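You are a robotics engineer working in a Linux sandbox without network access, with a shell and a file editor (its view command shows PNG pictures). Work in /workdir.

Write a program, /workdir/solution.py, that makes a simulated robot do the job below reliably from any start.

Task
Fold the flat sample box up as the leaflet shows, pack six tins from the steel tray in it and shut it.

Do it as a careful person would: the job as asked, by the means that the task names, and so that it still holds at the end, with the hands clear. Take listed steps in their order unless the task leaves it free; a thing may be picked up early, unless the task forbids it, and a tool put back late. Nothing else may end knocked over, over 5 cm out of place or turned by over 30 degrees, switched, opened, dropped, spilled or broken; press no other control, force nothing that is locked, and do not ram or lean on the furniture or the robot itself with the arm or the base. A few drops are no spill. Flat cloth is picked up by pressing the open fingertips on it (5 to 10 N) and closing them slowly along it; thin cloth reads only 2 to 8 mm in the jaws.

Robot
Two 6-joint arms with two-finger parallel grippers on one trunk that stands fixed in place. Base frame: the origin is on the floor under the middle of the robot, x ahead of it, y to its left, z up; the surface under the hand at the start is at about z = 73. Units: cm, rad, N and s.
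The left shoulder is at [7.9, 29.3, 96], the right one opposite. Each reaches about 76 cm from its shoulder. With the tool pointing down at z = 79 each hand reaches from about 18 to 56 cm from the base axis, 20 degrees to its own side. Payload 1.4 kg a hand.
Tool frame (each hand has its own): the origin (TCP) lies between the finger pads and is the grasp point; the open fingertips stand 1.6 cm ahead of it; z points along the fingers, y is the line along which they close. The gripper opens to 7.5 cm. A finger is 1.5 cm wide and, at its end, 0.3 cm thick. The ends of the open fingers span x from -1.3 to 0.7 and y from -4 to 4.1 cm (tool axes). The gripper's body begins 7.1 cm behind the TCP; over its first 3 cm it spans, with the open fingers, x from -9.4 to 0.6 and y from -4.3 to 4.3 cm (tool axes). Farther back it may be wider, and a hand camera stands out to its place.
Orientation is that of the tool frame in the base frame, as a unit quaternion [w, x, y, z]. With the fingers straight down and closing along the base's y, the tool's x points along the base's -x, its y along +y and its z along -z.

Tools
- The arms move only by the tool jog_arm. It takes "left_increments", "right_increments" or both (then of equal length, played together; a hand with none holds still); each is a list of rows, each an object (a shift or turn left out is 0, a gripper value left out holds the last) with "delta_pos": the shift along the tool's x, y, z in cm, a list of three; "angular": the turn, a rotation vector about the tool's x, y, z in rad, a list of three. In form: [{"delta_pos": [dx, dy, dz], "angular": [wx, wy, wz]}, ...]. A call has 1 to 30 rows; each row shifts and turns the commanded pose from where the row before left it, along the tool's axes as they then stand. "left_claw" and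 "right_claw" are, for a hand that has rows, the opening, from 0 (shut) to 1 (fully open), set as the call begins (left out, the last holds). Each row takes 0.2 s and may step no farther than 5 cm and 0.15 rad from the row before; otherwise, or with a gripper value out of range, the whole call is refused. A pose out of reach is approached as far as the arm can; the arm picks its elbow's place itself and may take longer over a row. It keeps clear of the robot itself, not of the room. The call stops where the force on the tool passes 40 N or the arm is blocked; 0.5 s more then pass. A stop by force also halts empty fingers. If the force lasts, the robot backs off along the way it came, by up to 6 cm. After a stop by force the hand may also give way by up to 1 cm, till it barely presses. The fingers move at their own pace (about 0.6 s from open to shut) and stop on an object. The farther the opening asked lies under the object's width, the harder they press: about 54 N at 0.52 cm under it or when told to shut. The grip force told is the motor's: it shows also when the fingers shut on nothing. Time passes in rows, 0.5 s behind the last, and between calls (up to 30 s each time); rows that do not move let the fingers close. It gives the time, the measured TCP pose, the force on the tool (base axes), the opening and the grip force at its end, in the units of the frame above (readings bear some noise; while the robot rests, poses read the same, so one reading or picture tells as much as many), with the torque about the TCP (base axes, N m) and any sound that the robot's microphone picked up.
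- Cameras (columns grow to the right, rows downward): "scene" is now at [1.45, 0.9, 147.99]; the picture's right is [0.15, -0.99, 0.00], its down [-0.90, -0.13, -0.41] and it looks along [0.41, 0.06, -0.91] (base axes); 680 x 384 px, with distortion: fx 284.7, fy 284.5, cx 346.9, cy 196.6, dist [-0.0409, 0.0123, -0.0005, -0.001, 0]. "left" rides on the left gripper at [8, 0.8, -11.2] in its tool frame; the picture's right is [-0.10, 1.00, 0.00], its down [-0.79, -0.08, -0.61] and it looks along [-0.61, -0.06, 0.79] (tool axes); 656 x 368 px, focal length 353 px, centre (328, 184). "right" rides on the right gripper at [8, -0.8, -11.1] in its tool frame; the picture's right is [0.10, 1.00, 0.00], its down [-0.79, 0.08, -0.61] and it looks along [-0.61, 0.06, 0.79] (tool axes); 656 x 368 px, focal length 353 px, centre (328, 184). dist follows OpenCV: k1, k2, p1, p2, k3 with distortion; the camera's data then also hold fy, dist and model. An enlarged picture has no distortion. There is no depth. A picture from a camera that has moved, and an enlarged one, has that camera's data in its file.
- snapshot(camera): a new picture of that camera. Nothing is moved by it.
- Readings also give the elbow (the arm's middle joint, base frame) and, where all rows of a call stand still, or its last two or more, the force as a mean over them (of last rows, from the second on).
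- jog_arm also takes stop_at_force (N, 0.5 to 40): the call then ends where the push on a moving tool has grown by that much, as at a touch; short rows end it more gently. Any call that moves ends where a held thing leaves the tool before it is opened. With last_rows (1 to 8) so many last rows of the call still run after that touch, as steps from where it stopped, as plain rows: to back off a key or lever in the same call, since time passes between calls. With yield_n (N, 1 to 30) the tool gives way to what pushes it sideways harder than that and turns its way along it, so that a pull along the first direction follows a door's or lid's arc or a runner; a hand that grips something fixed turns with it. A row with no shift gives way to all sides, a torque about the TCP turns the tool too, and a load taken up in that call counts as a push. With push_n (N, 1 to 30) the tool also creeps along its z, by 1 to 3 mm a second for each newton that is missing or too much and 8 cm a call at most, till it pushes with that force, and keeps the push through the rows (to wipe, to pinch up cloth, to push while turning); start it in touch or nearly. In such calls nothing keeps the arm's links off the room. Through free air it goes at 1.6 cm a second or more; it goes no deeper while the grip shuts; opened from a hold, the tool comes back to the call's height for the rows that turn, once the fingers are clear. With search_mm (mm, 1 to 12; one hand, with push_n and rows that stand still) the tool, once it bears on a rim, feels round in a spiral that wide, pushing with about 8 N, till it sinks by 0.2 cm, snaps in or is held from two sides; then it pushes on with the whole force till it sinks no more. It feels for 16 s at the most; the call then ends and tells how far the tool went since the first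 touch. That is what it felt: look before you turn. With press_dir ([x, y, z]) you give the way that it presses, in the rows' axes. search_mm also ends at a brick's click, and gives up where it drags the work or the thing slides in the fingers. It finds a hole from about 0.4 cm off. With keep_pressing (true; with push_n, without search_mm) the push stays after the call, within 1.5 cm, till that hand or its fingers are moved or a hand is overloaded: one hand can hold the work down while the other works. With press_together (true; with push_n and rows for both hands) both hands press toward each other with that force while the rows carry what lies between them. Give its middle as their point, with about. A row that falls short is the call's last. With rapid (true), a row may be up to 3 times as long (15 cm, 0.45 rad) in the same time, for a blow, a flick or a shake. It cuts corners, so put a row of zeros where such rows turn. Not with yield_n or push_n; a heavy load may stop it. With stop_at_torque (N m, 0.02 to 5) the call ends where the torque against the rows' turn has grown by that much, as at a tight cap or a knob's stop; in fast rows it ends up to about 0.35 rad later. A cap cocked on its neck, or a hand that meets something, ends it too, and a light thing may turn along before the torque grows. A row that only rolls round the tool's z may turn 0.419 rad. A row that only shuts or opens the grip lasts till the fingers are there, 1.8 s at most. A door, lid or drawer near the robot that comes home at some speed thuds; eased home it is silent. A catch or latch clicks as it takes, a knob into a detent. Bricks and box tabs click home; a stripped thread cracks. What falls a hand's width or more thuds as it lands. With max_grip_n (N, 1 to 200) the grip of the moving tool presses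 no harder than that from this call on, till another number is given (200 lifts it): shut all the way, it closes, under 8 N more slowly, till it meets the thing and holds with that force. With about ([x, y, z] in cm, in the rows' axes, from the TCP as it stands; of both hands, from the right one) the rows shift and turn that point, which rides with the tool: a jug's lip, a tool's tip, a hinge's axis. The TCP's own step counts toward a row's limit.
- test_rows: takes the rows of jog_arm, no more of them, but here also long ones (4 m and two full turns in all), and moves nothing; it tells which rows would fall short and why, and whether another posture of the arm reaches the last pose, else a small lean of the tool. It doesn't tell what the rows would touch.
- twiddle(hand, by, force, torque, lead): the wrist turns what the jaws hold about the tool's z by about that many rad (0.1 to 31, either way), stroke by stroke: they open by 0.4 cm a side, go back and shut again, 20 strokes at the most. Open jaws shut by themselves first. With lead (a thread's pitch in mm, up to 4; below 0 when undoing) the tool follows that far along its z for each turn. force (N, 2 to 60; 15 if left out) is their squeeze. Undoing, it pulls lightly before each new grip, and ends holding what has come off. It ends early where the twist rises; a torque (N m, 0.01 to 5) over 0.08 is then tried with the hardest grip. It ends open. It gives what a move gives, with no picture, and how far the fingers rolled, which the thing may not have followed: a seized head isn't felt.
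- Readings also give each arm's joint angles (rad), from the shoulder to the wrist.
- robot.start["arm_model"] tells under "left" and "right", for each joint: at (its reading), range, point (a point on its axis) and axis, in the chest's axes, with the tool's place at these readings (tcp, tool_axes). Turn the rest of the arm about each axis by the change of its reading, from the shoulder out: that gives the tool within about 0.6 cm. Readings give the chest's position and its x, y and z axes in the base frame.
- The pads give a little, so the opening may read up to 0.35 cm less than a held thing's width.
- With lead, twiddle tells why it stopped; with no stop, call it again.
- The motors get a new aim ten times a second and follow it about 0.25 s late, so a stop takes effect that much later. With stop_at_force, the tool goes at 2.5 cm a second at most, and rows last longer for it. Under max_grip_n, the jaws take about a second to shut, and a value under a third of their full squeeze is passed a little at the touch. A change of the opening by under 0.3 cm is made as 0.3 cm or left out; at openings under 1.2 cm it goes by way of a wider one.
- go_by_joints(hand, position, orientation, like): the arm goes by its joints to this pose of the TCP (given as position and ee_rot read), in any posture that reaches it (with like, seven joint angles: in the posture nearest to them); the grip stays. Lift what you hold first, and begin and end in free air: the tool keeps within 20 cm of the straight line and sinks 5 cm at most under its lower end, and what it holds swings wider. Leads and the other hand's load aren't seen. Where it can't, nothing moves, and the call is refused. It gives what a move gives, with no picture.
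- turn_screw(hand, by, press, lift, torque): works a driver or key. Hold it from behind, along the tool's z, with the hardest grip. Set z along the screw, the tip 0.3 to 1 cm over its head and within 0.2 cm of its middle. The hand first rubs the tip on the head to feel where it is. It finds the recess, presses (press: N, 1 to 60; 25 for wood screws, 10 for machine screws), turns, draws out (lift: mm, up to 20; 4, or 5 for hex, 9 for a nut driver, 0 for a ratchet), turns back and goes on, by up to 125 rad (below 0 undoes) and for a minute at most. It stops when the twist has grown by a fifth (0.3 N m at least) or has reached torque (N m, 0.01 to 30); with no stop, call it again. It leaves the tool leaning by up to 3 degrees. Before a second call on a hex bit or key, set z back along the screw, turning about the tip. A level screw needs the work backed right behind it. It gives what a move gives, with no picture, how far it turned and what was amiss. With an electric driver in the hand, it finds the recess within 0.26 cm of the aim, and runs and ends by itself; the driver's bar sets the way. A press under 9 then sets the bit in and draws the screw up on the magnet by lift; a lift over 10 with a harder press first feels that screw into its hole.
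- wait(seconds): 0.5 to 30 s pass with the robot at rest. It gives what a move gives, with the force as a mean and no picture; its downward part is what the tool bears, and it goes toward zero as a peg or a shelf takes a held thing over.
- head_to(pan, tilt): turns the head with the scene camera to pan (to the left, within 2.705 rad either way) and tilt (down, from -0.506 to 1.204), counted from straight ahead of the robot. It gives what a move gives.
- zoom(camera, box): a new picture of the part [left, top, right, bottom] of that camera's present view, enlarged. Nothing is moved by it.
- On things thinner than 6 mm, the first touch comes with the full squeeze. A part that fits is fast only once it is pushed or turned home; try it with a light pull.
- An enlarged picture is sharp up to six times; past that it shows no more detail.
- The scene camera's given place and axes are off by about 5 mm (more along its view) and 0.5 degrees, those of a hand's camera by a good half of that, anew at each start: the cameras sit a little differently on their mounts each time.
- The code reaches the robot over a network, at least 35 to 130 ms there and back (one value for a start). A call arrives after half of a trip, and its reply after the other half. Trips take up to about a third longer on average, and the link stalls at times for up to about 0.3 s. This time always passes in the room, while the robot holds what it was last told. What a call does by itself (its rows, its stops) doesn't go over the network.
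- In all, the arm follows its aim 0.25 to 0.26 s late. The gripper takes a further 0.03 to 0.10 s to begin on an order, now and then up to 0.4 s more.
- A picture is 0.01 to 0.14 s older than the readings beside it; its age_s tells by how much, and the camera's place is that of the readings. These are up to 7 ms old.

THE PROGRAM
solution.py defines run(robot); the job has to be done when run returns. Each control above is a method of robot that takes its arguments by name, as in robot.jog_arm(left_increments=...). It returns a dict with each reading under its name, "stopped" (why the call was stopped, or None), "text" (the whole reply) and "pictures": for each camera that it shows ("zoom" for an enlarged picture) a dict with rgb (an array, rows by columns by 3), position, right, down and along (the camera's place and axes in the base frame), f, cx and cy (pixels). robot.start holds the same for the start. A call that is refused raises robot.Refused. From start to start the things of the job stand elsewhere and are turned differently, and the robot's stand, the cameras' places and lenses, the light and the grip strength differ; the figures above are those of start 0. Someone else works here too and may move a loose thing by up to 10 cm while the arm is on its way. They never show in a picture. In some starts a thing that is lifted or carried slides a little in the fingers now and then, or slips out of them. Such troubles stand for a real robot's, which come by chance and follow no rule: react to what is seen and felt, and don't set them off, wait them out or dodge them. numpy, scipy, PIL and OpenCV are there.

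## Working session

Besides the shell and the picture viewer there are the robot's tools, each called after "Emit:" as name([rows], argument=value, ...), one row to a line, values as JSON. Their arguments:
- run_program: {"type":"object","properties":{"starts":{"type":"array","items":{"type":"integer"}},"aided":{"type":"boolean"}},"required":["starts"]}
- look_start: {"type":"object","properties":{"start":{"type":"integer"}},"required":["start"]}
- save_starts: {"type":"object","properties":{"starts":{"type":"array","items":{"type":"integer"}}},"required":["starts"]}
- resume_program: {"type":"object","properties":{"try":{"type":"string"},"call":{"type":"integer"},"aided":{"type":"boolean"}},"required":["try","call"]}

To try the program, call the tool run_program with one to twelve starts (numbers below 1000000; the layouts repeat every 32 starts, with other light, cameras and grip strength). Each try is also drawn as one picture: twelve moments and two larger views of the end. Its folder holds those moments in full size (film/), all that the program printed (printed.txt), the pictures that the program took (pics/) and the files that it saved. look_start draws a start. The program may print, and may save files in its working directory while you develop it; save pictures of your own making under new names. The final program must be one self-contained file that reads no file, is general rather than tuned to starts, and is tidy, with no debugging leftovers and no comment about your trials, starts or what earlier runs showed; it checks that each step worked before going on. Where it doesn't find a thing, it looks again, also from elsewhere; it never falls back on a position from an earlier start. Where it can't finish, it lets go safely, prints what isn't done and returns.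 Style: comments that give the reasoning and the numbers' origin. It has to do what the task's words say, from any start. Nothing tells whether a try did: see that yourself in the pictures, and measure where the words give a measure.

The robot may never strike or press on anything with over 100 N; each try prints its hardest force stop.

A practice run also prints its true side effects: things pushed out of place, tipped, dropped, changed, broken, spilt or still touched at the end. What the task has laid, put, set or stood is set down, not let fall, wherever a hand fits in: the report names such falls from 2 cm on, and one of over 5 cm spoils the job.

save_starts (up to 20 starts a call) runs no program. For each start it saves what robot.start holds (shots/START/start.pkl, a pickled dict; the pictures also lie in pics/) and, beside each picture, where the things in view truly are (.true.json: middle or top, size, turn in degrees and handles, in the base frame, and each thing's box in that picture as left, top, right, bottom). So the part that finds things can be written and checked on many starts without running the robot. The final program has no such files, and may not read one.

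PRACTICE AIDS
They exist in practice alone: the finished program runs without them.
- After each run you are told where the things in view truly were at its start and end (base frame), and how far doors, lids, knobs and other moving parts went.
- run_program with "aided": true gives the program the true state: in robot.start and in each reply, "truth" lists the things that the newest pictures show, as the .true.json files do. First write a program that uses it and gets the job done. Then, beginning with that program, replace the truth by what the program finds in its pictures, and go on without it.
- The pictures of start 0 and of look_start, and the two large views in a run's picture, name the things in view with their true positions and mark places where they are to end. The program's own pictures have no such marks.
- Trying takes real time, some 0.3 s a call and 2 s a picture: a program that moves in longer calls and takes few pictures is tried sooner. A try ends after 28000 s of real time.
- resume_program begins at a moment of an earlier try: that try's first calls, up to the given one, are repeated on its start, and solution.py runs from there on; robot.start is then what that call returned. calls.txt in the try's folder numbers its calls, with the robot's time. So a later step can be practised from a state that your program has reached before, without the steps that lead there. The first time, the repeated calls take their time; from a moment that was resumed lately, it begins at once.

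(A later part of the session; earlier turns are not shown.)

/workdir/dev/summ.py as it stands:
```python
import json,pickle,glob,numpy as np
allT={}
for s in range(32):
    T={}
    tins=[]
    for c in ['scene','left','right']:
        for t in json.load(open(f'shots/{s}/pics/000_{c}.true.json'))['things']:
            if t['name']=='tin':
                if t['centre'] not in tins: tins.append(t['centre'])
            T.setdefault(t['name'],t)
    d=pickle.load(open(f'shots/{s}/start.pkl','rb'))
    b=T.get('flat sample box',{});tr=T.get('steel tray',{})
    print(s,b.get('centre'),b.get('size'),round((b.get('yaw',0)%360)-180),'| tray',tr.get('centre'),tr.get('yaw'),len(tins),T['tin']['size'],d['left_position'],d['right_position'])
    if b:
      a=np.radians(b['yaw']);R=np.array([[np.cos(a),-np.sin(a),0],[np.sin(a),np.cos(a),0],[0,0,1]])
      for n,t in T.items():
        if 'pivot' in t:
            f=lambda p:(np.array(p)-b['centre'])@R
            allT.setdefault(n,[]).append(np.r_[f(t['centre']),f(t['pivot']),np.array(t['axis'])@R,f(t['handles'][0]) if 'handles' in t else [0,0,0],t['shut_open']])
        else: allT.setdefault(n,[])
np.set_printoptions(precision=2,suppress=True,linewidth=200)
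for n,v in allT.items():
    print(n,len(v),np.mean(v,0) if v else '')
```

```bash
cd /workdir; cat dev/src/a_geom.py dev/src/b_card.py dev/src/c_view.py
```

```text
import cv2
import numpy as np
from scipy.spatial.transform import Rotation

X, Y, Z = np.eye(3)
rad, deg = np.radians, np.degrees


def unit(v):
    v = np.asarray(v, float)
    return v / np.linalg.norm(v, axis=-1, keepdims=True)


def rot(v):
    """Rotation matrix of a rotation vector."""
    angle = float(np.linalg.norm(v))
    if angle < 1e-12:
        return np.eye(3)
    x, y, z = np.asarray(v) / angle
    k = np.array([[0, -z, y], [z, 0, -x], [-y, x, 0]])
    return np.eye(3) + np.sin(angle) * k + (1 - np.cos(angle)) * k @ k


def rotvec(m):
    return Rotation.from_matrix(m).as_rotvec()


def frame(r=np.eye(3), p=(0, 0, 0)):
    t = np.eye(4)
    t[:3, :3], t[:3, 3] = r, p
    return t


def inverse(t):
    return frame(t[:3, :3].T, -t[:3, :3].T @ t[:3, 3])


def apply(t, points):
    return np.asarray(points, float) @ t[:3, :3].T + t[:3, 3]


def turn_about(point, v):
    """The rigid motion that turns by the rotation vector v about a point."""
    r = rot(v)
    return frame(r, point - r @ point)


def axes(z, x_hint):
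    """Tool axes with the fingers along z and x as near to x_hint as can be."""
    z = unit(z)
    x = unit(x_hint - z * (z @ np.asarray(x_hint, float)))
    return np.column_stack([x, np.cross(z, x), z])


# ---------------------------------------------------------------- the card
# Box frame: the origin is under the middle of the floor panel, v (its y) runs
# toward the front wall, u (its x) toward the "far" side, z up. The net was
# measured in rectified, enlarged pictures of the flat box (cm).
CARD = 0.3
SIDE_U, SIDE_TOP = 9.65, 14.62
EAR_V, WALL_V = 7.33, 7.66
RIM_V, INNER_V, INNER_END = 12.56, 13.24, 17.9
WING_U, FLAP_V, FLAP_END = 9.21, -26.9, -31.1


class Panel:
    """A rigid piece of the net, hinged to its parent along a crease."""

    def __init__(self, parent, pivot, outward, outline, creases):
        self.parent = parent
        self.pivot = np.array([*pivot, CARD / 2])
        self.outward = np.array([*outward, 0.0])
        self.axis = np.cross(self.outward, Z)  # a positive turn lifts the panel
        self.outline = np.array(outline, float)
        ends = np.roll(self.outline, -1, axis=0)
        along = unit(ends - self.outline)
        area = np.sum(self.outline[:, 0] * ends[:, 1] - self.outline[:, 1] * ends[:, 0])
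        self.normals = np.sign(area) * np.column_stack([along[:, 1], -along[:, 0]])
        self.cuts = [(a, b, n) for i, (a, b, n) in enumerate(zip(self.outline, ends, self.normals))
                     if i not in creases]

    def outside(self, points):
        """How far points of the flat net lie outside the (convex) outline."""
        return (points[..., :2] @ self.normals.T - np.sum(self.outline * self.normals, 1)).max(-1)


def build_net():
    def band(w0, v0, w1, v1):
        return [(w0, v0), (w1, v1), (-w1, v1), (-w0, v0)]

    net = {"floor": Panel(None, (0, 0), (1, 0), band(SIDE_U, -WALL_V, SIDE_U, WALL_V), (0, 1, 2, 3))}
    net["front"] = Panel("floor", (0, WALL_V), (0, 1), band(9.87, WALL_V, 9.87, RIM_V), (1, 3))
    net["rim"] = Panel("front", (0, RIM_V), (0, 1), band(9.45, RIM_V, 9.4, INNER_V), (1, 3))
    net["inner"] = Panel("rim", (0, INNER_V), (0, 1), band(9.4, INNER_V, 9.08, INNER_END), (1, 3))
    net["back"] = Panel("floor", (0, -WALL_V), (0, -1), band(9.72, -WALL_V, 9.72, -RIM_V), (1, 3))
    net["lid"] = Panel("back", (0, -RIM_V), (0, -1), band(9.3, -RIM_V, 9.3, FLAP_V), (0, 1, 2, 3))
    net["flap"] = Panel("lid", (0, FLAP_V), (0, -1), band(8.8, FLAP_V, 7.55, FLAP_END), (3,))
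    wing = [(WING_U, -13.35), (10.1, -13.55), (10.7, -13.95), (11.8, -15.05), (12.6, -16.3),
            (13.35, -17.8), (13.35, -24.75), (WING_U, -26.45)]
    for name, s in (("far", 1), ("near", -1)):
        side = [(SIDE_U, -EAR_V), (SIDE_TOP, -EAR_V), (SIDE_TOP, EAR_V), (SIDE_U, EAR_V)]
        net[name] = Panel("floor", (s * SIDE_U, 0), (s, 0), np.multiply(side, (s, 1)), (0, 2, 3))
        ear = [(10.05, EAR_V), (14.43, EAR_V), (14.43, 11.15), (13.4, 13.15), (10.05, 13.15)]
        for end, e in (("front", 1), ("back", -1)):
            net[f"{name} {end} ear"] = Panel(name, (0, e * EAR_V), (0, e), np.multiply(ear, (s, e)), (0,))
        net[f"{name} wing"] = Panel("lid", (s * WING_U, 0), (s, 0), np.multiply(wing, (s, 1)), (7,))
    # The inner wall's free edge carries two tabs, and the floor two slots for them.
    for a, b, v in ((-9.08, -7.3, INNER_END), (-6.9, -3.8, 18.2), (-3.4, 3.4, INNER_END),
                    (3.8, 6.9, 18.2), (7.3, 9.08, INNER_END)):
        net["inner"].cuts.append((np.array([a, v]), np.array([b, v]), np.array([0.0, 1.0])))
    for s in (1, -1):
        for v, n in ((6.7, 1.0), (7.2, -1.0)):
            net["floor"].cuts.append((np.array([s * 3.7, v]), np.array([s * 7.0, v]), np.array([0.0, n])))
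    return net


NET = build_net()
CREASES = [name for name in NET if name != "floor"]


def panel_frames(angles, base=np.eye(4)):
    """For each panel, the motion that takes it from the flat net to its place."""
    frames = {"floor": base}
    for name in CREASES:
        panel = NET[name]
        frames[name] = frames[panel.parent] @ turn_about(panel.pivot, rad(angles.get(name, 0.0)) * panel.axis)
    return frames


def cut_samples(pitch=0.5):
    """Points on the cut edges, on both faces: panel, place, outward direction, face's normal."""
    rows = []
    for k, panel in enumerate(NET.values()):
        for a, b, n in panel.cuts:
            count = max(1, int(np.linalg.norm(b - a) / pitch))
            for t in (np.arange(count) + 0.5) / count:
                for z, face in ((CARD, 1), (0, -1)):
                    rows.append([k, *(a + t * (b - a)), z, *n, 0, 0, 0, face])
    rows = np.array(rows)
    return rows[:, 0].astype(int), rows[:, 1:4], rows[:, 4:7], rows[:, 7:10]


CUT_PANEL, CUT_POINT, CUT_OUT, CUT_FACE = cut_samples()


# ---------------------------------------------------------------- pictures
class View:
    """One picture, with its camera's pose (camera to base) and lens."""

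    def __init__(self, camera, picture):
        self.camera = camera
        self.rgb = np.asarray(picture["rgb"], np.float32)
        r = np.column_stack([picture["right"], picture["down"], picture["along"]])
        self.pose = frame(Rotation.from_matrix(r).as_matrix(), picture["position"])
        self.focal = np.array([picture["f"], picture.get("fy", picture["f"])])
        self.centre = np.array([picture["cx"], picture["cy"]]) - 0.5  # as array indices
        self.dist = np.array(picture.get("dist", np.zeros(5)), float)
        self.size = np.array(self.rgb.shape[1::-1])
        smooth = cv2.GaussianBlur(self.rgb, (0, 0), 0.7)
        # Green minus red is linear in a mixed pixel, so it places an edge truly;
        # divided by the brightness it tells card (0.2) from wood (-0.07) and greys (0).
        self.excess = smooth[..., 1] - smooth[..., 0]
        self.level = smooth[..., 1] + smooth[..., 0] + 10
        self.hidden = np.zeros(self.excess.shape, np.uint8)

    def project(self, points, pose=None):
        local = apply(inverse(self.pose if pose is None else pose), points)
        xy = np.clip(local[..., :2] / np.maximum(local[..., 2:], 1e-2), -3, 3)
        if self.dist.any():
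            k1, k2, p1, p2, k3 = self.dist
            x, y = xy[..., 0], xy[..., 1]
            r2 = x * x + y * y
            gain = 1 + r2 * (k1 + r2 * (k2 + r2 * k3))
            xy = np.stack([x * gain + 2 * p1 * x * y + p2 * (r2 + 2 * x * x),
                           y * gain + p1 * (r2 + 2 * y * y) + 2 * p2 * x * y], -1)
        return xy * self.focal + self.centre

    def onto_plane(self, pixels, height):
        """Where the rays through these pixels meet a level plane."""
        xy = (np.asarray(pixels, float).reshape(-1, 2) - self.centre) / self.focal
        if self.dist.any():
            xy = cv2.undistortPoints(xy[:, None], np.eye(3), self.dist)[:, 0]
        rays = np.column_stack([xy, np.ones(len(xy))]) @ self.pose[:3, :3].T
        eye = self.pose[:3, 3]
        return eye + rays * ((height - eye[2]) / np.minimum(rays[:, 2:], -1e-3))

    @staticmethod
    def sample(image, pixels):
        at = np.asarray(pixels, np.float32)
        flat = at.reshape(-1, at.shape[-2], 2)
        values = cv2.remap(image, flat[..., 0], flat[..., 1], cv2.INTER_LINEAR, borderMode=cv2.BORDER_REPLICATE)
        return values.reshape(at.shape[:-1] + image.shape[2:])

    def shows(self, pixels, margin=3):
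        inside = np.all((pixels > margin) & (pixels < self.size - 1 - margin), -1)
        index = np.clip(pixels, 0, self.size - 1).astype(int)
        return inside & (self.hidden[index[..., 1], index[..., 0]] == 0)

    def hide(self, points, pose=None, grow=0):
        """Mark the picture of a convex body, given by its corners, as not telling anything."""
        local = apply(inverse(self.pose if pose is None else pose), points)
        if (local[:, 2] > 1).sum() >= 3:
            hull = cv2.convexHull(self.project(points[local[:, 2] > 1], pose).astype(np.int32))
            cv2.fillConvexPoly(self.hidden, hull, 1)
            if grow:
                cv2.polylines(self.hidden, [hull], True, 1, 2 * grow)


GREEN = 0.09  # between the card's 0.2 and the 0.04 that a colour cast gives to grey


def first_panel_hit(frames, eye, targets):
    """For rays from the eye through the targets: the nearest panel's share of the way (inf: none)."""
    nearest = np.full(len(targets), np.inf)
    for name, panel in NET.items():
        back = inverse(frames[name])
        start, rays = apply(back, eye), (targets - eye) @ back[:3, :3].T
        face = CARD if start[2] > CARD / 2 else 0.0
        share = (face - start[2]) / np.where(np.abs(rays[:, 2]) < 1e-9, 1e-9, rays[:, 2])
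        hit = (share > 0) & (panel.outside(start + share[:, None] * rays) < 0)
        nearest = np.where(hit, np.minimum(nearest, share), nearest)
    return nearest


def place_cuts(frames, index):
    stack = np.array(list(frames[name] for name in NET))[CUT_PANEL[index]]
    turn = stack[:, :3, :3]
    return [np.einsum("nij,nj->ni", turn, CUT_POINT[index]) + stack[:, :3, 3],
            np.einsum("nij,nj->ni", turn, CUT_OUT[index]), np.einsum("nij,nj->ni", turn, CUT_FACE[index])]


def visible_cuts(view, pose, frames):
    """The cut edges at which this view should show green turning into something else.

    Gives their indices, pixels and outward directions in the picture. The cut
    itself is brown, so an edge shows against other card too if the cut faces the eye.
    """
    index = np.arange(len(CUT_PANEL))
    points, out, face = place_cuts(frames, index)
    eye = pose[:3, 3]
    sight = unit(eye - points)
    pixels = view.project(points, pose)
    keep = (np.sum(face * sight, 1) > 0.12) & view.shows(pixels)
    index, points, out, face, sight, pixels = (a[keep] for a in (index, points, out, face, sight, pixels))
    along = unit(view.project(points + 0.05 * np.cross(out, face), pose) - pixels + 1e-9)
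    normal = np.column_stack([along[:, 1], -along[:, 0]])
    normal *= np.sign(np.sum(normal * (view.project(points + 0.05 * out, pose) - pixels), 1))[:, None]
    distance = np.linalg.norm(eye - points, axis=1)
    pixel_size = distance / view.focal[0]
    unblocked = first_panel_hit(frames, eye, points - 0.1 * out) > 1 - 0.25 / distance
    cut_shows = CARD * np.sum(out * sight, 1) > 1.6 * pixel_size
    beside = points + (normal @ pose[:3, :2].T) * np.maximum(3 * pixel_size, 0.12)[:, None]
    on_table = np.isinf(first_panel_hit(frames, eye, beside))
    keep = unblocked & (cut_shows | on_table)
    return index[keep], pixels[keep], normal[keep]


def edge_strength(view, pixels, normal, reach):
    """Along each normal, at every pixel within reach: how clearly green ends there (0 to 1)."""
    steps = np.arange(-reach - 3, reach + 4)
    line = pixels[:, None] + steps[None, :, None] * normal[:, None]
    excess, level = view.sample(view.excess, line), view.sample(view.level, line)
    inner = (excess[:, :-6] + excess[:, 1:-5]) / (level[:, :-6] + level[:, 1:-5])
    fall = (excess[:, 2:-4] - excess[:, 4:-2]) / np.minimum(level[:, 1:-5], 400)
    outer = np.minimum(excess[:, 4:-2] / level[:, 4:-2], excess[:, 5:-1] / level[:, 5:-1])
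    good = (inner > GREEN) & (outer < 0.7 * inner) & view.shows(line[:, 1:-5]) & view.shows(line[:, 5:-1])
    return np.where(good, np.maximum(fall, 0), 0.0)


def find_edges(view, pixels, normal, reach):
    """The nearest clear end of the green along each normal, each within its reach: pixels, or nan."""
    if not len(pixels):
        return np.zeros(0)
    widest = int(np.ceil(reach.max())) + 1
    strength = edge_strength(view, pixels, normal, widest)
    peak = (strength[:, 1:-1] >= strength[:, :-2]) & (strength[:, 1:-1] >= strength[:, 2:]) & (strength[:, 1:-1] > 0.035)
    offsets = np.arange(-widest + 1, widest)
    share = np.abs(offsets) / reach[:, None]
    merit = np.where(peak & (share <= 1), np.minimum(strength[:, 1:-1], 0.1) * np.exp(-2 * share ** 2), 0)
    best = merit.argmax(1)
    rows = np.arange(len(best))
    a, b, c = strength[rows, best], strength[rows, best + 1], strength[rows, best + 2]
    fine = np.where((a > 0) & (c > 0), 0.5 * (a - c) / np.minimum(a - 2 * b + c, -1e-6), 0)
    return np.where(merit.max(1) > 0, offsets[best] + fine, np.nan)
```

```bash
cd /workdir; cat dev/src/d_arm.py dev/src/e_world.py
```

```text
# ---------------------------------------------------------------- the arms
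# Link sizes (cm) and joint ranges (rad) are those of robot.start["arm_model"].
# The left arm is the mirror image of the right one.
SIGN = {"left": -1, "right": 1}
SHOULDER_OUT, SHOULDER_Z, UPPER_ARM, FOREARM, FOREARM_BEND, WRIST_LINK = 2.0, 96.0, 26.4, 25.22, 0.2403, 7.39
WRIST_TO_TCP = np.array([4.41, 0.0, 16.63])
JOINT_LOW = np.array([-2.583, -1.536, 0.035, -1.536, 0.035, -2.059])
JOINT_HIGH = np.array([3.019, 2.059, 3.054, 1.536, 3.107, 2.059])


def arm_base(hand):
    return np.array([6.0, -30.0 * SIGN[hand], 0.0])


def arm_chain(hand, q):
    """The tool's pose for six joint angles, and each joint's point and axis."""
    s = SIGN[hand]
    plane = rot(Z * s * q[0])
    out, across = plane[:, 0], plane[:, 1]
    points = [arm_base(hand), arm_base(hand) + SHOULDER_OUT * out + SHOULDER_Z * Z]
    for length, slope in ((UPPER_ARM, q[1]), (FOREARM, q[1] + q[2] - FOREARM_BEND), (WRIST_LINK, sum(q[1:4]))):
        points.append(points[-1] + length * (np.sin(slope) * out + np.cos(slope) * Z))
    wrist = plane @ rot(Y * sum(q[1:4])) @ rot(X * s * (q[4] - np.pi / 2))
    r = wrist @ rot(Z * s * q[5])
    joint_axes = [s * Z, across, across, across, s * wrist[:, 0], s * wrist[:, 2]]
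    return frame(r, points[-1] + r @ WRIST_TO_TCP), np.array(points + points[-1:]), np.array(joint_axes)


def arm_angles(hand, poses):
    """Elbow-up joint angles for tool poses (any number), and the room left to the nearest joint limit."""
    s = SIGN[hand]
    r = poses[..., :3, :3]
    wrist = poses[..., :3, 3] - r @ WRIST_TO_TCP - arm_base(hand)
    bearing = np.arctan2(wrist[..., 1], wrist[..., 0])
    c, n = np.cos(bearing)[..., None], np.sin(bearing)[..., None]
    out, across = c * r[..., 0, :] + n * r[..., 1, :], c * r[..., 1, :] - n * r[..., 0, :]
    pitch = np.arctan2(out[..., 2], r[..., 2, 2]) % (2 * np.pi)
    far = np.hypot(wrist[..., 0], wrist[..., 1]) - SHOULDER_OUT - WRIST_LINK * np.sin(pitch)
    up = wrist[..., 2] - SHOULDER_Z - WRIST_LINK * np.cos(pitch)
    cosine = (far ** 2 + up ** 2 - UPPER_ARM ** 2 - FOREARM ** 2) / (2 * UPPER_ARM * FOREARM)
    bend = np.arccos(np.clip(cosine, -1, 1))
    lean = np.arctan2(far, up) - np.arctan2(FOREARM * np.sin(bend), UPPER_ARM + FOREARM * np.cos(bend))
    q = np.stack([s * bearing, lean, bend + FOREARM_BEND, pitch - lean - bend - FOREARM_BEND,
                  np.pi / 2 - s * np.arcsin(np.clip(across[..., 2], -1, 1)),
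                  s * np.arctan2(across[..., 0], across[..., 1])], -1)
    room = np.minimum(q - JOINT_LOW, JOINT_HIGH - q).min(-1)
    return q, np.minimum(room, np.where(cosine < 1, 0.5 * bend - 0.1, -0.1 - 3 * (cosine - 1)))


# The hand in its tool frame, from the robot's description and its outline in the
# hand cameras. A finger's cross sections: z, x from, x to, thickness.
FINGER = ((1.6, -0.6, 0.7, 0.28), (-1.4, -3.4, 0.7, 0.8), (-6.2, -7.0, 0.7, 2.5))


def box_corners(x, y, z):
    return np.array([[a, b, c] for a in x for b in y for c in z], float)


def finger_pieces(opening):
    """The corners of each finger's two convex halves."""
    pieces = []
    for side in (1, -1):
        rings = [box_corners((x0, x1), side * (opening / 2 + np.array([0, thick])), (z,)) for z, x0, x1, thick in FINGER]
        pieces += [np.vstack(rings[:2]), np.vstack(rings[1:])]
    return pieces


def hand_pieces(opening):
    half = max(4.6, opening / 2 + 2.6)
    return finger_pieces(opening) + [box_corners((-9.4, 0.9), (-half, half), (-6.4, -10.1))]


WRIST_PIECES = [box_corners((-7.6, -1.2), (-3.2, 3.2), (-10, -20)),  # the gripper's motor
                box_corners((5.5, 10.8), (-3, 3), (-10, -14.8)),  # the camera
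                box_corners((-2, 7), (-1.3, 1.3), (-12, -15))]  # its stalk


def link_piece(a, b, radius):
    return np.vstack([p + box_corners(*[(-radius, radius)] * 3) * 0.85 for p in (a, b)])


def arm_pieces(hand, q, opening):
    """Convex pieces that cover the whole arm, in the base frame."""
    tool, points, _ = arm_chain(hand, q)
    links = [link_piece(a, b, r) for a, b, r in zip(points[1:4], points[2:5], (6, 5, 4.5))]
    return [apply(tool, piece) for piece in hand_pieces(opening) + WRIST_PIECES] + links


def sag(hand, q):
    """How far the joints give under the arm's weight, beyond their mean (degrees).

    Hand-camera views of a known object give 0.25 and 0.6 degrees per N m at the
    elbow and the wrist; the masses (kg) need only be rough for that.
    """
    tool, points, joint_axes = arm_chain(hand, q)
    loads = ((1.0, (points[2] + points[3]) / 2), (0.4, points[4]), (0.8, apply(tool, [-3.5, 0, -10])))
    torque = [sum(0.0981 * m * joint_axes[j] @ np.cross(at - points[j], -Z) for m, at in loads[j - 2:]) for j in (2, 3)]
    return np.array([0, 0, 0.25 * (torque[0] - 4.0), 0.6 * (torque[1] - 0.7), 0, 0])


# ---------------------------------------------------------------- what is where
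TABLE_Z = 73.0
HANDS = ("left", "right")


def blocks(**sizes):
    ends = np.cumsum(list(sizes.values()))
    return {name: np.arange(end - size, end) for (name, size), end in zip(sizes.items(), ends)}


# The state, in cm and degrees. A joint truly stands at its reading plus a fixed
# offset plus a small play that changes as it moves; a mount is a camera's error.
SLOT = blocks(box=6, creases=len(CREASES), scene_mount=6, left_offset=6, left_play=6, left_mount=6,
              right_offset=6, right_play=6, right_mount=6)
SLOT.update({name: SLOT["creases"][[k]] for k, name in enumerate(CREASES)})
PLAY = np.array([0.12, 0.12, 0.15, 0.3, 0.3, 0.2])
# The hand cameras' places in their tool frames; the pictures' own are noisy.
LENS = {hand: frame(Rotation.from_matrix(np.array([[0.098 * s, -0.787, -0.609], [0.995, 0.078 * s, 0.059 * s],
                                                   [0, -0.612, 0.791]])).as_matrix(), [8.0, -0.79 * s, -11.2])
        for hand, s in SIGN.items()}


def carried_by(crease):
    """For each panel: does it turn with this crease?"""
    def hangs(name):
        return name is not None and (name == crease or hangs(NET[name].parent))
    return np.array([hangs(name) for name in NET])


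CARRIED = {name: carried_by(name) for name in CREASES}


def twists(pose_of, x, slots):
    """How a pose moves (shift at the origin, turn) per unit of each of these state values."""
    back, result = inverse(pose_of(x)), []
    for k in slots:
        nudged = x.copy()
        nudged[k] += 1e-4
        d = (pose_of(nudged) @ back) / 1e-4
        result.append([*d[:3, 3], d[2, 1], d[0, 2], d[1, 0]])
    return np.array(result).T


class World:
    """A Kalman filter over the box, its creases, and the errors of arms and cameras."""

    def __init__(self):
        spread = np.zeros(SLOT["right_mount"][-1] + 1)
        spread[SLOT["box"]] = 1
        spread[SLOT["creases"]] = 0.3
        spread[SLOT["scene_mount"]] = [0.5, 0.5, 0.8, 0.5, 0.5, 0.5]
        for hand in HANDS:
            spread[SLOT[hand + "_offset"]] = [1.0, 1.3, 1.5, 3.0, 2.0, 2.0]
            spread[SLOT[hand + "_play"]] = PLAY
            spread[SLOT[hand + "_mount"]] = [0.2, 0.2, 0.25, 0.3, 0.3, 0.3]
        self.x, self.cov = np.zeros(len(spread)), np.diag(spread ** 2)
        self.joints, self.opening = {}, {}

    def assume(self, name, value, spread):
        """Forget what was known of a part of the state, and take this instead."""
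        slots = SLOT[name]
        self.cov[slots, :] = self.cov[:, slots] = 0
        self.cov[slots, slots] = np.square(spread)
        self.x[slots] = value

    def doubt(self, name, spread):
        self.cov[SLOT[name], SLOT[name]] += np.square(spread)

    def spread(self, name):
        return np.sqrt(self.cov[SLOT[name], SLOT[name]])

    def put_box(self, pose, shift=0.5, turn=2.0, loose=False):
        """The box is about at this pose: flat on the table, or loose in height and tilt."""
        yaw = np.arctan2(pose[1, 0], pose[0, 0])
        tilt = deg(rotvec(rot(-Z * yaw) @ pose[:3, :3]))[:2] if loose else (0, 0)
        self.assume("box", [*pose[:2, 3], pose[2, 3] - TABLE_Z if loose else 0, *tilt, deg(yaw)],
                    [shift, shift, shift if loose else 0.03, *[turn if loose else 0.1] * 2, turn])

    def note_readings(self, reply):
        for hand in HANDS:
            q = np.delete(reply[hand + "_joint angles"], 2)
            # The play is new after about half a radian of travel.
            keep = np.exp(-np.abs(q - self.joints.get(hand, q)) / 0.5)
            slots = SLOT[hand + "_play"]
            self.x[slots] *= keep
            self.cov[slots, :] *= keep[:, None]
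            self.cov[:, slots] *= keep
            self.cov[slots, slots] += PLAY ** 2 * (1 - keep ** 2)
            self.joints[hand], self.opening[hand] = q, reply[hand + "_grip_width"]

    def box(self, x=None):
        b = (self.x if x is None else x)[SLOT["box"]]
        return frame(rot(Z * rad(b[5])) @ rot(rad([b[3], b[4], 0])), b[:3] + TABLE_Z * Z)

    def angles(self, x=None):
        return dict(zip(CREASES, (self.x if x is None else x)[SLOT["creases"]]))

    def frames(self, x=None):
        return panel_frames(self.angles(x), self.box(x))

    def joint_error(self, hand, q, x):
        return rad(x[SLOT[hand + "_offset"]] + x[SLOT[hand + "_play"]] + sag(hand, q))

    def true_joints(self, hand, x=None):
        return self.joints[hand] + self.joint_error(hand, self.joints[hand], self.x if x is None else x)

    def tool(self, hand, x=None):
        """Where the tool truly is."""
        return arm_chain(hand, self.true_joints(hand, x))[0]

    def reading_for(self, hand, pose):
        """The pose to command for the tool to be truly at this one."""
        q = arm_angles(hand, pose)[0]
        return arm_chain(hand, q - self.joint_error(hand, q, self.x))[0] @ inverse(arm_chain(hand, q)[0]) @ pose

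    def pose_for(self, hand, reading):
        q = arm_angles(hand, reading)[0]
        return arm_chain(hand, q + self.joint_error(hand, q, self.x))[0] @ inverse(arm_chain(hand, q)[0]) @ reading

    def camera(self, view, x=None):
        x = self.x if x is None else x
        mount = x[SLOT[view.camera + "_mount"]]
        if view.camera == "scene":
            return frame(rot(rad(mount[3:])) @ view.pose[:3, :3], view.pose[:3, 3] + mount[:3])
        return self.tool(view.camera, x) @ LENS[view.camera] @ frame(rot(rad(mount[3:])), mount[:3])

    def view(self, camera, picture):
        """A picture taken at the last readings, with the arms masked out."""
        view = View(camera, picture)
        pose = self.camera(view)
        for hand in HANDS:
            pieces = arm_pieces(hand, self.true_joints(hand), self.opening[hand])
            for piece in pieces[:5] if hand == camera else pieces:
                view.hide(piece, pose, grow=12 if hand == camera else 3)
        return view

    def edge_slopes(self, view, x, index, normal):
        """Pixels of these edge points, and how they move along their normals with the state."""
        frames, pose = self.frames(x), self.camera(view, x)
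        points = place_cuts(frames, index)[0]
        pixels = view.project(points, pose)
        pull = np.column_stack([np.sum((view.project(points + 0.01 * e, pose) - pixels) * normal, 1) / 0.01 for e in (X, Y, Z)])
        wrench = np.hstack([pull, np.cross(points, pull)])
        slope = np.zeros((len(index), len(x)))
        slope[:, SLOT["box"]] = wrench @ twists(self.box, x, SLOT["box"])
        for name in CREASES:
            axis = rad(frames[name][:3, :3] @ NET[name].axis)
            twist = np.r_[np.cross(apply(frames[name], NET[name].pivot), axis), axis]
            slope[:, SLOT[name][0]] = (wrench @ twist) * CARRIED[name][CUT_PANEL[index]]
        slots = np.concatenate([SLOT[key] for key in SLOT if key.startswith(view.camera + "_")])
        slope[:, slots] = -wrench @ twists(lambda at: self.camera(view, at), x, slots)
        return pixels, slope

    def fit(self, views, start=None, rounds=9):
        """Move the state till the model's cut edges lie on those seen (iterated Kalman update).

        Each edge is looked for only as far off as the state's doubt allows, and
        counts the less the farther it lies from what the others say. Gives the
        new state, its covariance, and the edge points expected and found.
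        """
        x = (self.x if start is None else start).copy()
        prior = np.linalg.inv(self.cov)
        cov = self.cov
        for turn in range(rounds):
            rows = []
            for view in views:
                index, _, normal = visible_cuts(view, self.camera(view, x), self.frames(x))
                pixels, slope = self.edge_slopes(view, x, index, normal)
                doubt = np.sqrt(np.einsum("ij,jk,ik->i", slope, cov, slope))
                reach = np.clip(2.5 * doubt + 2.5, 3, 45)
                rows.append((index, find_edges(view, pixels, normal, reach), slope, reach))
            index, offset, slope, reach = (np.concatenate(column) for column in zip(*rows))
            expected, ok = index, ~np.isnan(offset)
            index, offset, slope, reach = index[ok], offset[ok], slope[ok], reach[ok]
            step = np.zeros(len(x))
            for scale in (0.6, 0.4, 0.3, 0.25, 0.25):
                # Neighbouring points share their errors, hence a noise of over a pixel.
                trust = 1 / (1 + ((slope @ step - offset) / (scale * reach)) ** 2) ** 2 / (0.6 * reach) ** 2
                weight = prior + slope.T @ (slope * trust[:, None])
                step = np.linalg.solve(weight, prior @ (self.x - x) + slope.T @ (trust * offset))
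            x += step
            cov = np.linalg.inv(weight) + self.cov * 0.25 ** (turn + 1) * (turn < rounds - 3)
        return x, cov, expected, index[np.abs(slope @ step - offset) < 1.5]

    def update(self, views, start=None, share=0.6):
        """Take in what the views show, if enough of the expected edges are there."""
        x, cov, expected, found = self.fit(views, start)
        good = len(found) >= max(12, share * len(expected))
        if good:
            self.x, self.cov = x, (cov + cov.T) / 2
        self.expected, self.found = expected, found
        return good


def top_view(view, pose, height, corner, size, pitch):
    """The pixels of a level grid: rows along x, columns along y."""
    grid = np.mgrid[:size[0], :size[1]].transpose(1, 2, 0) * pitch + corner
    pixels = view.project(np.dstack([grid, np.full(size, height)]), pose)
    return pixels, view.shows(pixels)


def find_blank(view, pose):
    """The flat blank's pose by its green shape, at any turn, and the share of it that shows."""
    pitch, corner, half = 0.5, np.array([-25.0, -100.0]), 70
    pixels, shown = top_view(view, pose, TABLE_Z + CARD, corner, (280, 400), pitch)
    green = view.sample(view.excess, pixels) / view.sample(view.level, pixels) > GREEN
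    evidence = (np.where(green, 1, -1) * shown).astype(np.float32)
    grid = np.mgrid[-half:half + 1, -half:half + 1].transpose(1, 2, 0) * pitch
    outside = np.min([panel.outside(grid) for panel in NET.values()], 0)
    shape = np.where(outside < 0, 1, np.where(outside < 2, -1, 0)).astype(np.float32)
    best = (-np.inf,)
    for yaw in range(-180, 180, 4):
        turned = cv2.warpAffine(shape, cv2.getRotationMatrix2D((half, half), yaw, 1), shape.shape)
        score = cv2.matchTemplate(evidence, turned, cv2.TM_CCORR)
        cell = np.unravel_index(score.argmax(), score.shape)
        best = max(best, (score[cell] / np.abs(shape).sum(), yaw, cell))
    score, yaw, cell = best
    return frame(rot(Z * rad(yaw)), [*(corner + (np.array(cell) + half) * pitch), TABLE_Z]), score
```

```bash
cd /workdir; cat dev/lib1.py dev/load.py dev/e7.py dev/e6.py
```

```text
np.set_printoptions(precision=2,suppress=True,linewidth=250)
D=np.diag([-1.,1,-1])
TIP=np.array([-0.2,0,1.5])
def tool(r,h):
    q=r[h+'_ee_rot'];return frame(Rotation.from_quat([*q[1:],q[0]]).as_matrix(),r[h+'_position'])
def at_tip(p,R): return frame(R,np.array(p,float)-R@TIP)
def between(a,b,t): return frame(a[:3,:3]@rot(t*rotvec(a[:3,:3].T@b[:3,:3])),a[:3,3]+t*(b[:3,3]-a[:3,3]))
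class Bot:
    def __init__(s,robot):
        s.r=robot;s.last=robot.start;s.cmd={h:tool(s.last,h) for h in SIGN};s.f=open('log.txt','w');s.n=0;s.B=np.eye(4)
    def log(s,*a): print(s.n,*a,file=s.f,flush=True)
    def dense(s,h,poses,step):
        out=[s.cmd[h]]
        for p in poses:
            a=out[-1];n=int(max(1,np.ceil(np.linalg.norm(p[:3,3]-a[:3,3])/step),np.ceil(np.linalg.norm(rotvec(a[:3,:3].T@p[:3,:3]))/min(.14,.12*step))))
            out+=[between(a,p,(i+1)/n) for i in range(n)]
        return out
    def move(s,step=2,quiet=False,**kw):
        P={h:s.dense(h,kw[h] if isinstance(kw[h],list) else [kw[h]],step) for h in SIGN if h in kw}
        for h in P: del kw[h]
        n=max(map(len,P.values()))
        for h in P:
            t=np.linspace(0,len(P[h])-1,n);p=P[h]
            P[h]=[between(p[int(x)],p[min(int(x)+1,len(p)-1)],x%1) for x in t]
        for i in range(0,n-1,30):
            rows={h+'_increments':[{'delta_pos':list((inverse(a)@b)[:3,3]),'angular':list(rotvec((inverse(a)@b)[:3,:3]))} for a,b in zip(P[h][i:i+30],P[h][i+1:i+31])] for h in P}
            r=s.r.jog_arm(**rows,**kw);s.n+=1;s.last=r
            bad=r['stopped'] or 'out of reach' in r['text'] or 'short' in r['text']
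            for h in P: s.cmd[h]=tool(r,h) if bad else P[h][min(i+30,n-1)]
            if bad: break
        if r['stopped'] and 'passed its limit' in r['stopped']: s.show(h,r['stopped']);raise SystemExit('force stop')
        ex=[l for l in r['text'].split('\n') if not l.startswith(('left_','right_','chest','head','t:')) and 'allow a turn' not in l and 'so far' not in l]
        if not quiet or ex:
            for h in P: s.show(h,ex)
        return r
    def show(s,h,ex=''):
        r=s.last;T=tool(r,h)
        f=lambda v,n=1:','.join('%.*f'%(n,x) for x in v)
        s.log(h[0],'tip',f(s.loc(s.tip(h))),'e',f((T[:3,3]-s.cmd[h][:3,3])@s.B[:3,:3]),'F',f(np.array(r[h+'_wrist_force'])@s.B[:3,:3],0),'M',f(np.array(r[h+'_moment'])@s.B[:3,:3],2),'w',r[h+'_grip_width'],round(r[h+'_gripper_force']),ex or '')
    def claw(s,h,w,rows=3,**kw): return s.move(**{h:[s.cmd[h]]*rows,h+'_claw':w/7.5},**kw)
    def jump(s,h,T):
        q,room=arm_angles(h,T)
        r=s.r.go_by_joints(hand=h,position=list(T[:3,3]),orientation=list(np.roll(Rotation.from_matrix(T[:3,:3]).as_quat(),1)),like=list(np.insert(q,2,0)));s.n+=1
        s.last=r;s.cmd[h]=T;s.show(h,r['stopped'])
    def loc(s,p): return apply(inverse(s.B),p)
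    def tip(s,h): return apply(tool(s.last,h),TIP)
    def shifted(s,h,d): return frame(np.eye(3),s.B[:3,:3]@np.array(d,float))@s.cmd[h]
    def touch(s,h,f=8,step=0.4):
        for i in range(14):
            r=s.move(**{h:s.shifted(h,[0,0,-step])},step=0.2,quiet=True)
            if r[h+'_wrist_force'][2]>f: break
        s.show(h,'touch')
    def look(s,tag='',c='scene',setB=False):
        r=s.r.snapshot(camera=c);s.n+=1;s.pic=r['pictures'][c];return s.tell(r,tag,setB)
    def tell(s,r,tag,setB=False):
        tr=r.get('truth',[]);s.ang={t['name'][16:]:t['now'] for t in tr if 'now' in t}
        t=[t for t in tr if t['name']=='flat sample box']
        B=frame(rot([0,0,rad(t[0]['yaw']+180)]),[*t[0]['centre'][:2],73]) if t else s.B
        s.log('LOOK',tag,{k:v for k,v in s.ang.items() if abs(v)>1},(s.loc(t[0]['centre']).round(1).tolist(),t[0]['yaw']) if t else '')
        if setB: s.B=B
        return r
    def zoom_at(s,p,w,tag='',setB=False):
        x,y=View(s.pic).project(np.array(p,float));h=w*384/680;x=np.clip(x,w/2,680-w/2);y=np.clip(y,h/2,384-h/2);s.n+=1
        return s.tell(s.r.zoom(camera='scene',box=[int(x-w/2),int(y-h/2),int(x+w/2),int(y+h/2)]),tag,setB)
    def park(s):
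        s.move(left=at_tip([30,38,95],rot([0,0,.3])@D),right=at_tip([34,-40,95],D),left_claw=0,right_claw=0,step=4)
        s.r.head_to(pan=-0.1,tilt=1.1);s.n+=1
        s.look('start',setB=True)
    def press(s,h,n,**kw):
        r=s.r.jog_arm(**{h+'_increments':[{}]*5},push_n=n,press_dir=list(-s.cmd[h][2,:3]),**kw);s.n+=1;s.last=r
        s.show(h,[l for l in r['text'].split('\n') if not l.startswith(('left_','right_','chest','head')) and 'allow a turn' not in l and 'so far' not in l])
import pickle,sys,glob,time
exec(''.join(open(f).read() for f in sorted(glob.glob('/workdir/dev/src/*.py'))))
np.set_printoptions(precision=2,suppress=True,linewidth=220)
def draw(w,view,x=None):
    im=np.clip(255*(view.rgb/255)**0.7,0,255).astype(np.uint8)[:,:,::-1].copy()
    idx,px,n=visible_cuts(view,w.camera(view,x),w.frames(x))
    o=find_edges(view,px,n,np.full(len(px),3.))
    for p,k in zip(px,o): cv2.circle(im,(int(round(p[0])),int(round(p[1]))),1,(0,0,255) if not abs(k)<1.5 else (255,255,0),-1)
    im[view.hidden>0]//=2
    return im
def run(robot):
    b=Bot(robot);b.look('start',setB=True)
    S=lambda d,T:frame(np.eye(3),b.B[:3,:3]@np.array(d,float))@T
    def H(a,tilt,w,depth=2.5):
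        R=rot([0,rad(tilt),0])@axes([1,0.4,0],-Y)
        e=apply(panel_frames({'near':a})['near'],[-14.62,-1,0])
        up=np.array([np.sin(rad(tilt)),0,np.cos(rad(tilt))]);along=np.array([np.cos(rad(tilt)),0,-np.sin(rad(tilt))])
        return b.B@frame(R,e+up*w/2+along*depth-R[:,2]*1.6+[0,0,0.7])
    b.claw('right',3.5,max_grip_n=200)
    b.jump('right',S([-3,0,8],H(29,45,3.5)));b.move(right=S([-3,0,0.2],H(29,45,3.5)));b.move(right=S([0,0,.2],H(29,45,3.5)),step=.5);b.look('under','right')
    b.move(right=H(45,45,0.3),step=0.25,right_claw=0);b.claw('right',0);b.look('grip','right')
    assert b.ang['right side']>40
    B0=b.B;b.B=B0@frame(np.eye(3),[-1,0,0])@turn_about(np.array([-9.65,0,0]),[0,0,rad(-42)])
    b.move(right=H(45,45,.3),step=0.8);b.look('turned')
    a0=45
    for a in (70,90,110,130,148):
        b.move(right=[H(x,x,0.3) for x in np.linspace(a0,a,12)],step=1);b.look('at %d'%a,'right');assert b.last['right_grip_width']>0.05
        a0=0.5*a-8
        for x in (a-15,a-30,a-45):
            if a>100 and x>a0: b.move(right=[H(y,y,.3) for y in (x+10,x+5,x)],step=1,quiet=True)
        a0=max(a0,32)
        b.move(right=[H(x,x,0.3) for x in np.linspace(a-45 if a>100 else a,a0,8)],step=1);b.look('back %d'%a0,'right')
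    b.look('end')
def run(robot):
    b=Bot(robot);b.look('start',setB=True)
    RL=axes([0.25,-0.55,-1],[0,1,0])
    b.move(left_claw=0,right_claw=0,right=b.cmd['right'])
    b.jump('left',b.B@at_tip([-1,3,8],RL));b.move(left=b.B@at_tip([-1,3,2.0],RL));b.touch('left',12)
    b.look('held',setB=True)
    def P(a,r=3.3):
        al=np.interp(a,[0,60,90,150],[48,48,55,80])
        R=rot([0,rad(al),0])@axes([1,0.45,0],-Y)
        p=apply(panel_frames({'near':a})['near'],[-9.65-r,-3,-0.4])
        return b.B@at_tip(p+[0,0,max(0,1.9-p[2])],R)
    S=lambda d,T:frame(np.eye(3),b.B[:3,:3]@np.array(d,float))@T
    b.jump('right',S([-3,0,7],P(10)));b.move(right=S([-3,0,0.3],P(10)));b.move(right=P(10),step=1);b.look('under','right')
    back=10
    for a in (70,100,120,140,160,175,190):
        b.move(right=[P(x) for x in range(back,a+1,10)]+[P(a)],step=1);b.look('at %d'%a,'right');m=b.ang.get('right side',0)
        back=int(max(10,0.5*m-25))
        b.move(right=[P(x) for x in range(a,back,-10)]+[P(back)],step=1.5,quiet=True);b.look('back','right')
    b.move(right=S([-2,0,8],P(back)));b.look('free')
    robot.wait(seconds=30);b.look('waited')
    robot.wait(seconds=30);robot.wait(seconds=30);b.look('waited')
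```

```bash
cd /workdir; ls pics | head -50; ls runs; ls runs/003*; python3 dev/summ.py
```

```text
003_start3
004_start3
005_start3
006_start16
007_start15
008_start15
009_start15
010_start15
011_start21
012_start3
013_start15
013_start22
013_start8
014_start3
015_start3
016_start3
017_start3
018_start3
019_start3
020_start3
021_start3
calls.txt
film
film.png
pics
printed.txt
solution.py
0 [35.2, -18.2, 73.1] [19.3, 15.3, 0.3] 17 | tray [40.9, 16.2, 73.6] -23.0 6 [4.6, 4.6, 2.2] [35.47, 17.37, 94.3] [26.35, -6.95, 98.38]
1 [46.2, -3.3, 73.1] [19.3, 15.3, 0.3] -15 | tray [44.5, 26.2, 73.6] 102.0 6 [4.6, 4.6, 2.2] [28.73, 26.98, 102.0] [27.44, -0.17, 94.39]
2 [45.8, -8.0, 73.1] [19.3, 15.3, 0.3] -16 | tray [44.4, 30.2, 73.6] 136.0 6 [4.6, 4.6, 2.2] [28.76, 36.74, 94.25] [27.31, 0.62, 94.3]
3 [48.9, -9.9, 73.1] [19.3, 15.3, 0.3] 2 | tray None None 6 [4.6, 4.6, 2.2] [32.45, 22.74, 99.9] [27.22, -2.3, 94.42]
4 [50.8, -13.6, 73.1] [19.3, 15.3, 0.3] 8 | tray [47.6, 17.2, 73.6] 4.0 6 [4.6, 4.6, 2.2] [33.69, 20.71, 94.29] [32.88, -6.72, 94.32]
5 [41.0, -16.2, 73.1] [19.3, 15.3, 0.3] -7 | tray None None 6 [4.6, 4.6, 2.2] [23.69, 48.59, 99.92] [26.74, -6.08, 98.42]
6 [42.6, -9.8, 73.1] [19.3, 15.3, 0.3] -6 | tray None None 6 [4.6, 4.6, 2.2] [28.67, 27.33, 98.17] [27.33, -1.01, 94.3]
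7 [48.8, -17.4, 73.1] [19.3, 15.3, 0.3] 31 | tray None None 6 [4.6, 4.6, 2.2] [23.46, 48.9, 100.72] [26.62, -6.74, 98.72]
8 [39.9, -9.2, 73.1] [19.3, 15.3, 0.3] 26 | tray [50.6, 17.6, 73.6] -124.0 6 [4.6, 4.6, 2.2] [33.9, 20.67, 94.27] [32.42, -8.03, 94.31]
9 [38.7, -15.8, 73.1] [19.3, 15.3, 0.3] 22 | tray None None 6 [4.6, 4.6, 2.2] [28.36, 57.2, 94.31] [31.74, -10.36, 94.32]
10 [38.3, -23.4, 73.1] [19.3, 15.3, 0.3] 3 | tray None None 6 [4.6, 4.6, 2.2] [30.3, 14.35, 101.45] [36.52, -15.16, 94.28]
11 [33.4, -8.3, 73.1] [19.3, 15.3, 0.3] 13 | tray [34.1, 27.7, 73.6] 61.0 6 [4.6, 4.6, 2.2] [29.68, 32.55, 100.21] [27.27, 0.89, 94.35]
12 [47.9, -20.1, 73.1] [19.3, 15.3, 0.3] 2 | tray None None 6 [4.6, 4.6, 2.2] [24.99, 47.44, 98.97] [31.78, -10.6, 97.77]
13 [47.1, -26.9, 73.1] [19.3, 15.3, 0.3] 35 | tray None None 6 [4.6, 4.6, 2.2] [26.6, 45.88, 96.29] [34.81, -18.68, 94.31]
14 [45.2, -5.4, 73.1] [19.3, 15.3, 0.3] -25 | tray [52.7, 22.0, 73.6] -99.0 6 [4.6, 4.6, 2.2] [35.73, 25.33, 94.27] [26.73, -6.15, 98.54]
15 [44.3, -13.4, 73.1] [19.3, 15.3, 0.3] -6 | tray [45.0, 16.6, 73.6] -114.0 6 [4.6, 4.6, 2.2] [33.78, 20.74, 94.25] [31.54, -11.17, 96.34]
16 [36.9, -8.8, 73.1] [19.3, 15.3, 0.3] -8 | tray None None 6 [4.6, 4.6, 2.2] [24.77, 30.74, 102.62] [27.15, 1.13, 94.33]
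17 [44.1, -15.6, 73.1] [19.3, 15.3, 0.3] 14 | tray [46.9, 19.9, 73.6] -88.0 6 [4.6, 4.6, 2.2] [35.67, 23.9, 94.29] [26.59, -6.22, 100.53]
18 [42.4, -25.9, 73.1] [19.3, 15.3, 0.3] -4 | tray [46.7, 16.1, 73.6] 136.0 6 [4.6, 4.6, 2.2] [35.32, 24.66, 94.27] [32.04, -9.57, 94.3]
19 [44.5, -16.5, 73.1] [19.3, 15.3, 0.3] -27 | tray None None 6 [4.6, 4.6, 2.2] [29.66, 55.88, 94.32] [31.53, -10.96, 94.32]
20 [54.5, -13.9, 73.1] [19.3, 15.3, 0.3] -29 | tray [55.9, 21.3, 73.6] -172.0 6 [4.6, 4.6, 2.2] [36.76, 23.35, 94.29] [26.66, -6.68, 100.01]
21 [35.1, -16.9, 73.1] [19.3, 15.3, 0.3] -22 | tray [33.6, 15.3, 73.6] -99.0 6 [4.6, 4.6, 2.2] [29.18, 16.21, 98.11] [26.6, -6.05, 99.98]
22 [42.2, -7.5, 73.1] [19.3, 15.3, 0.3] -4 | tray None None 6 [4.6, 4.6, 2.2] [30.69, 25.12, 101.84] [27.03, -4.6, 98.55]
23 [46.0, -27.2, 73.1] [19.3, 15.3, 0.3] -6 | tray None None 6 [4.6, 4.6, 2.2] [25.75, 46.42, 97.38] [36.18, -15.78, 94.4]
24 [39.5, -13.9, 73.1] [19.3, 15.3, 0.3] 13 | tray [37.9, 19.6, 73.6] 95.0 6 [4.6, 4.6, 2.2] [32.02, 23.14, 94.28] [27.01, -3.98, 94.31]
25 [44.3, -6.1, 73.1] [19.3, 15.3, 0.3] -27 | tray None None 6 [4.6, 4.6, 2.2] [21.07, 51.1, 99.9] [27.21, -3.02, 98.24]
26 [49.3, -24.7, 73.1] [19.3, 15.3, 0.3] -4 | tray [56.4, 8.3, 73.6] -61.0 6 [4.6, 4.6, 2.2] [36.26, 15.73, 94.37] [30.04, -14.51, 101.92]
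27 [51.1, -23.6, 73.1] [19.3, 15.3, 0.3] -28 | tray [57.0, 11.2, 73.6] 40.0 6 [4.6, 4.6, 2.2] [29.93, 15.07, 99.98] [29.96, -14.4, 100.63]
28 [52.4, -24.8, 73.1] [19.3, 15.3, 0.3] 6 | tray [45.2, 9.7, 73.6] -153.0 6 [4.6, 4.6, 2.2] [25.71, 46.7, 96.22] [36.23, -15.7, 94.32]
29 [51.6, -12.6, 73.1] [19.3, 15.3, 0.3] -3 | tray [54.7, 18.6, 73.6] -88.0 6 [4.6, 4.6, 2.2] [30.59, 25.13, 94.23] [26.67, -6.55, 98.69]
30 [44.4, -30.2, 73.1] [19.3, 15.3, 0.3] 9 | tray [37.3, 2.5, 73.6] -90.0 6 [4.6, 4.6, 2.2] [32.86, 6.42, 94.3] [31.99, -23.22, 98.91]
31 [48.8, -10.2, 73.1] [19.3, 15.3, 0.3] -27 | tray None None 6 [4.6, 4.6, 2.2] [30.9, 24.79, 101.09] [27.1, -4.35, 100.03]
flat sample box 0 
tin 0 
flat sample box inside 0 
steel tray 0 
flat sample box wall top 31 [ -0.01 -12.9    0.     0.01 -12.56   0.    -1.     0.     0.     0.     0.     0.    90.     0.  ]
flat sample box inner wall 28 [ -0.01 -15.65   0.    -0.   -13.24   0.    -1.     0.     0.    -0.   -17.27   0.    90.     0.  ]
flat sample box front wall 30 [ -0.01 -10.13   0.     0.01  -7.66   0.    -1.     0.     0.     0.     0.     0.    90.     0.  ]
flat sample box right front ear 32 [ 12.1  -10.25   0.    12.17  -7.32   0.    -1.     0.     0.    11.67 -12.52   0.    90.     0.  ]
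flat sample box right side 32 [12.12 -0.    0.    9.65  0.01  0.   -0.   -1.    0.    0.    0.    0.   90.    0.  ]
flat sample box left front ear 13 [-12.11 -10.26   0.   -12.19  -7.32   0.    -1.     0.     0.   -11.13 -12.52   0.    90.     0.  ]
flat sample box left side 6 [-12.13  -0.     0.    -9.66   0.02   0.     0.     1.     0.     0.     0.     0.    90.     0.  ]
flat sample box right back ear 27 [12.09 10.08  0.   12.18  7.33  0.    1.   -0.    0.   11.68 12.16  0.   90.    0.  ]
flat sample box right lid wing 12 [11.08 20.06  0.    9.21 19.74  0.   -0.   -1.    0.   12.51 21.18  0.   90.    0.  ]
flat sample box back wall 26 [ 0.01 10.13  0.    0.    7.67  0.    1.   -0.    0.    0.    0.    0.   90.    0.  ]
flat sample box lid 3 [ 0.13 19.72  0.    0.07 12.57  0.    1.   -0.01  0.    0.    0.    0.   90.    0.  ]
```

View /workdir/start0/pics/000_scene.png

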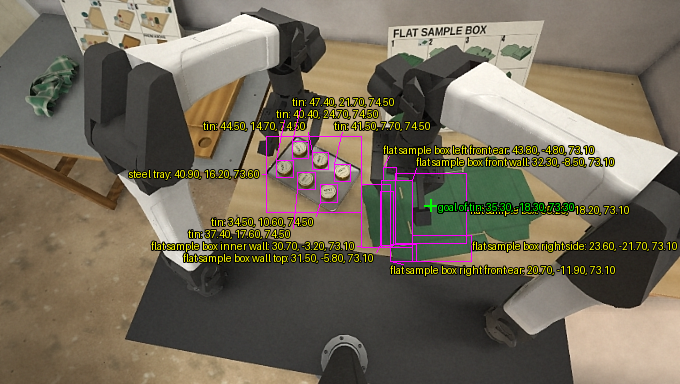

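```bash
cd /workdir; ls -la runs/003_start3/pics runs/004_start3/pics | head -40; ls /tmp/*.png /tmp/*.jpg 2>/dev/null | head -40
```

```text
runs/003_start3/pics:
total 5808
drwxr-xr-x 2 agent agent   4096 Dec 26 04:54 .
drwxr-xr-x 4 agent agent   4096 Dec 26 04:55 ..
-rw-r--r-- 1 agent agent    195 Jan  1  1970 000_left.json
-rw-r--r-- 1 agent agent 364726 Jan  1  1970 000_left.png
-rw-r--r-- 1 agent agent    196 Jan  1  1970 000_right.json
-rw-r--r-- 1 agent agent 360678 Jan  1  1970 000_right.png
-rw-r--r-- 1 agent agent    272 Jan  1  1970 000_scene.json
-rw-r--r-- 1 agent agent 428339 Jan  1  1970 000_scene.png
-rw-r--r-- 1 agent agent    268 Jan  1  1970 005_scene.json
-rw-r--r-- 1 agent agent 421085 Jan  1  1970 005_scene.png
-rw-r--r-- 1 agent agent    191 Jan  1  1970 006_zoom.json
-rw-r--r-- 1 agent agent 410489 Jan  1  1970 006_zoom.png
-rw-r--r-- 1 agent agent    191 Jan  1  1970 007_zoom.json
-rw-r--r-- 1 agent agent 431768 Jan  1  1970 007_zoom.png
-rw-r--r-- 1 agent agent    193 Jan  1  1970 008_zoom.json
-rw-r--r-- 1 agent agent 425521 Jan  1  1970 008_zoom.png
-rw-r--r-- 1 agent agent    193 Jan  1  1970 009_zoom.json
-rw-r--r-- 1 agent agent 376136 Jan  1  1970 009_zoom.png
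-rw-r--r-- 1 agent agent    192 Jan  1  1970 010_zoom.json
-rw-r--r-- 1 agent agent 398502 Jan  1  1970 010_zoom.png
-rw-r--r-- 1 agent agent    193 Jan  1  1970 011_zoom.json
-rw-r--r-- 1 agent agent 396447 Jan  1  1970 011_zoom.png
-rw-r--r-- 1 agent agent    193 Jan  1  1970 012_zoom.json
-rw-r--r-- 1 agent agent 363925 Jan  1  1970 012_zoom.png
-rw-r--r-- 1 agent agent    192 Jan  1  1970 013_zoom.json
-rw-r--r-- 1 agent agent 365444 Jan  1  1970 013_zoom.png
-rw-r--r-- 1 agent agent    193 Jan  1  1970 014_zoom.json
-rw-r--r-- 1 agent agent 366998 Jan  1  1970 014_zoom.png
-rw-r--r-- 1 agent agent    193 Jan  1  1970 015_zoom.json
-rw-r--r-- 1 agent agent 363455 Jan  1  1970 015_zoom.png
-rw-r--r-- 1 agent agent    190 Jan  1  1970 016_zoom.json
-rw-r--r-- 1 agent agent 376792 Jan  1  1970 016_zoom.png

runs/004_start3/pics:
total 6612
drwxr-xr-x 2 agent agent   4096 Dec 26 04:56 .
drwxr-xr-x 4 agent agent   4096 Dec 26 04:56 ..
-rw-r--r-- 1 agent agent    195 Jan  1  1970 000_left.json
/tmp/a.png
/tmp/b.png
/tmp/m0.png
/tmp/m1.png
/tmp/rect.png
```

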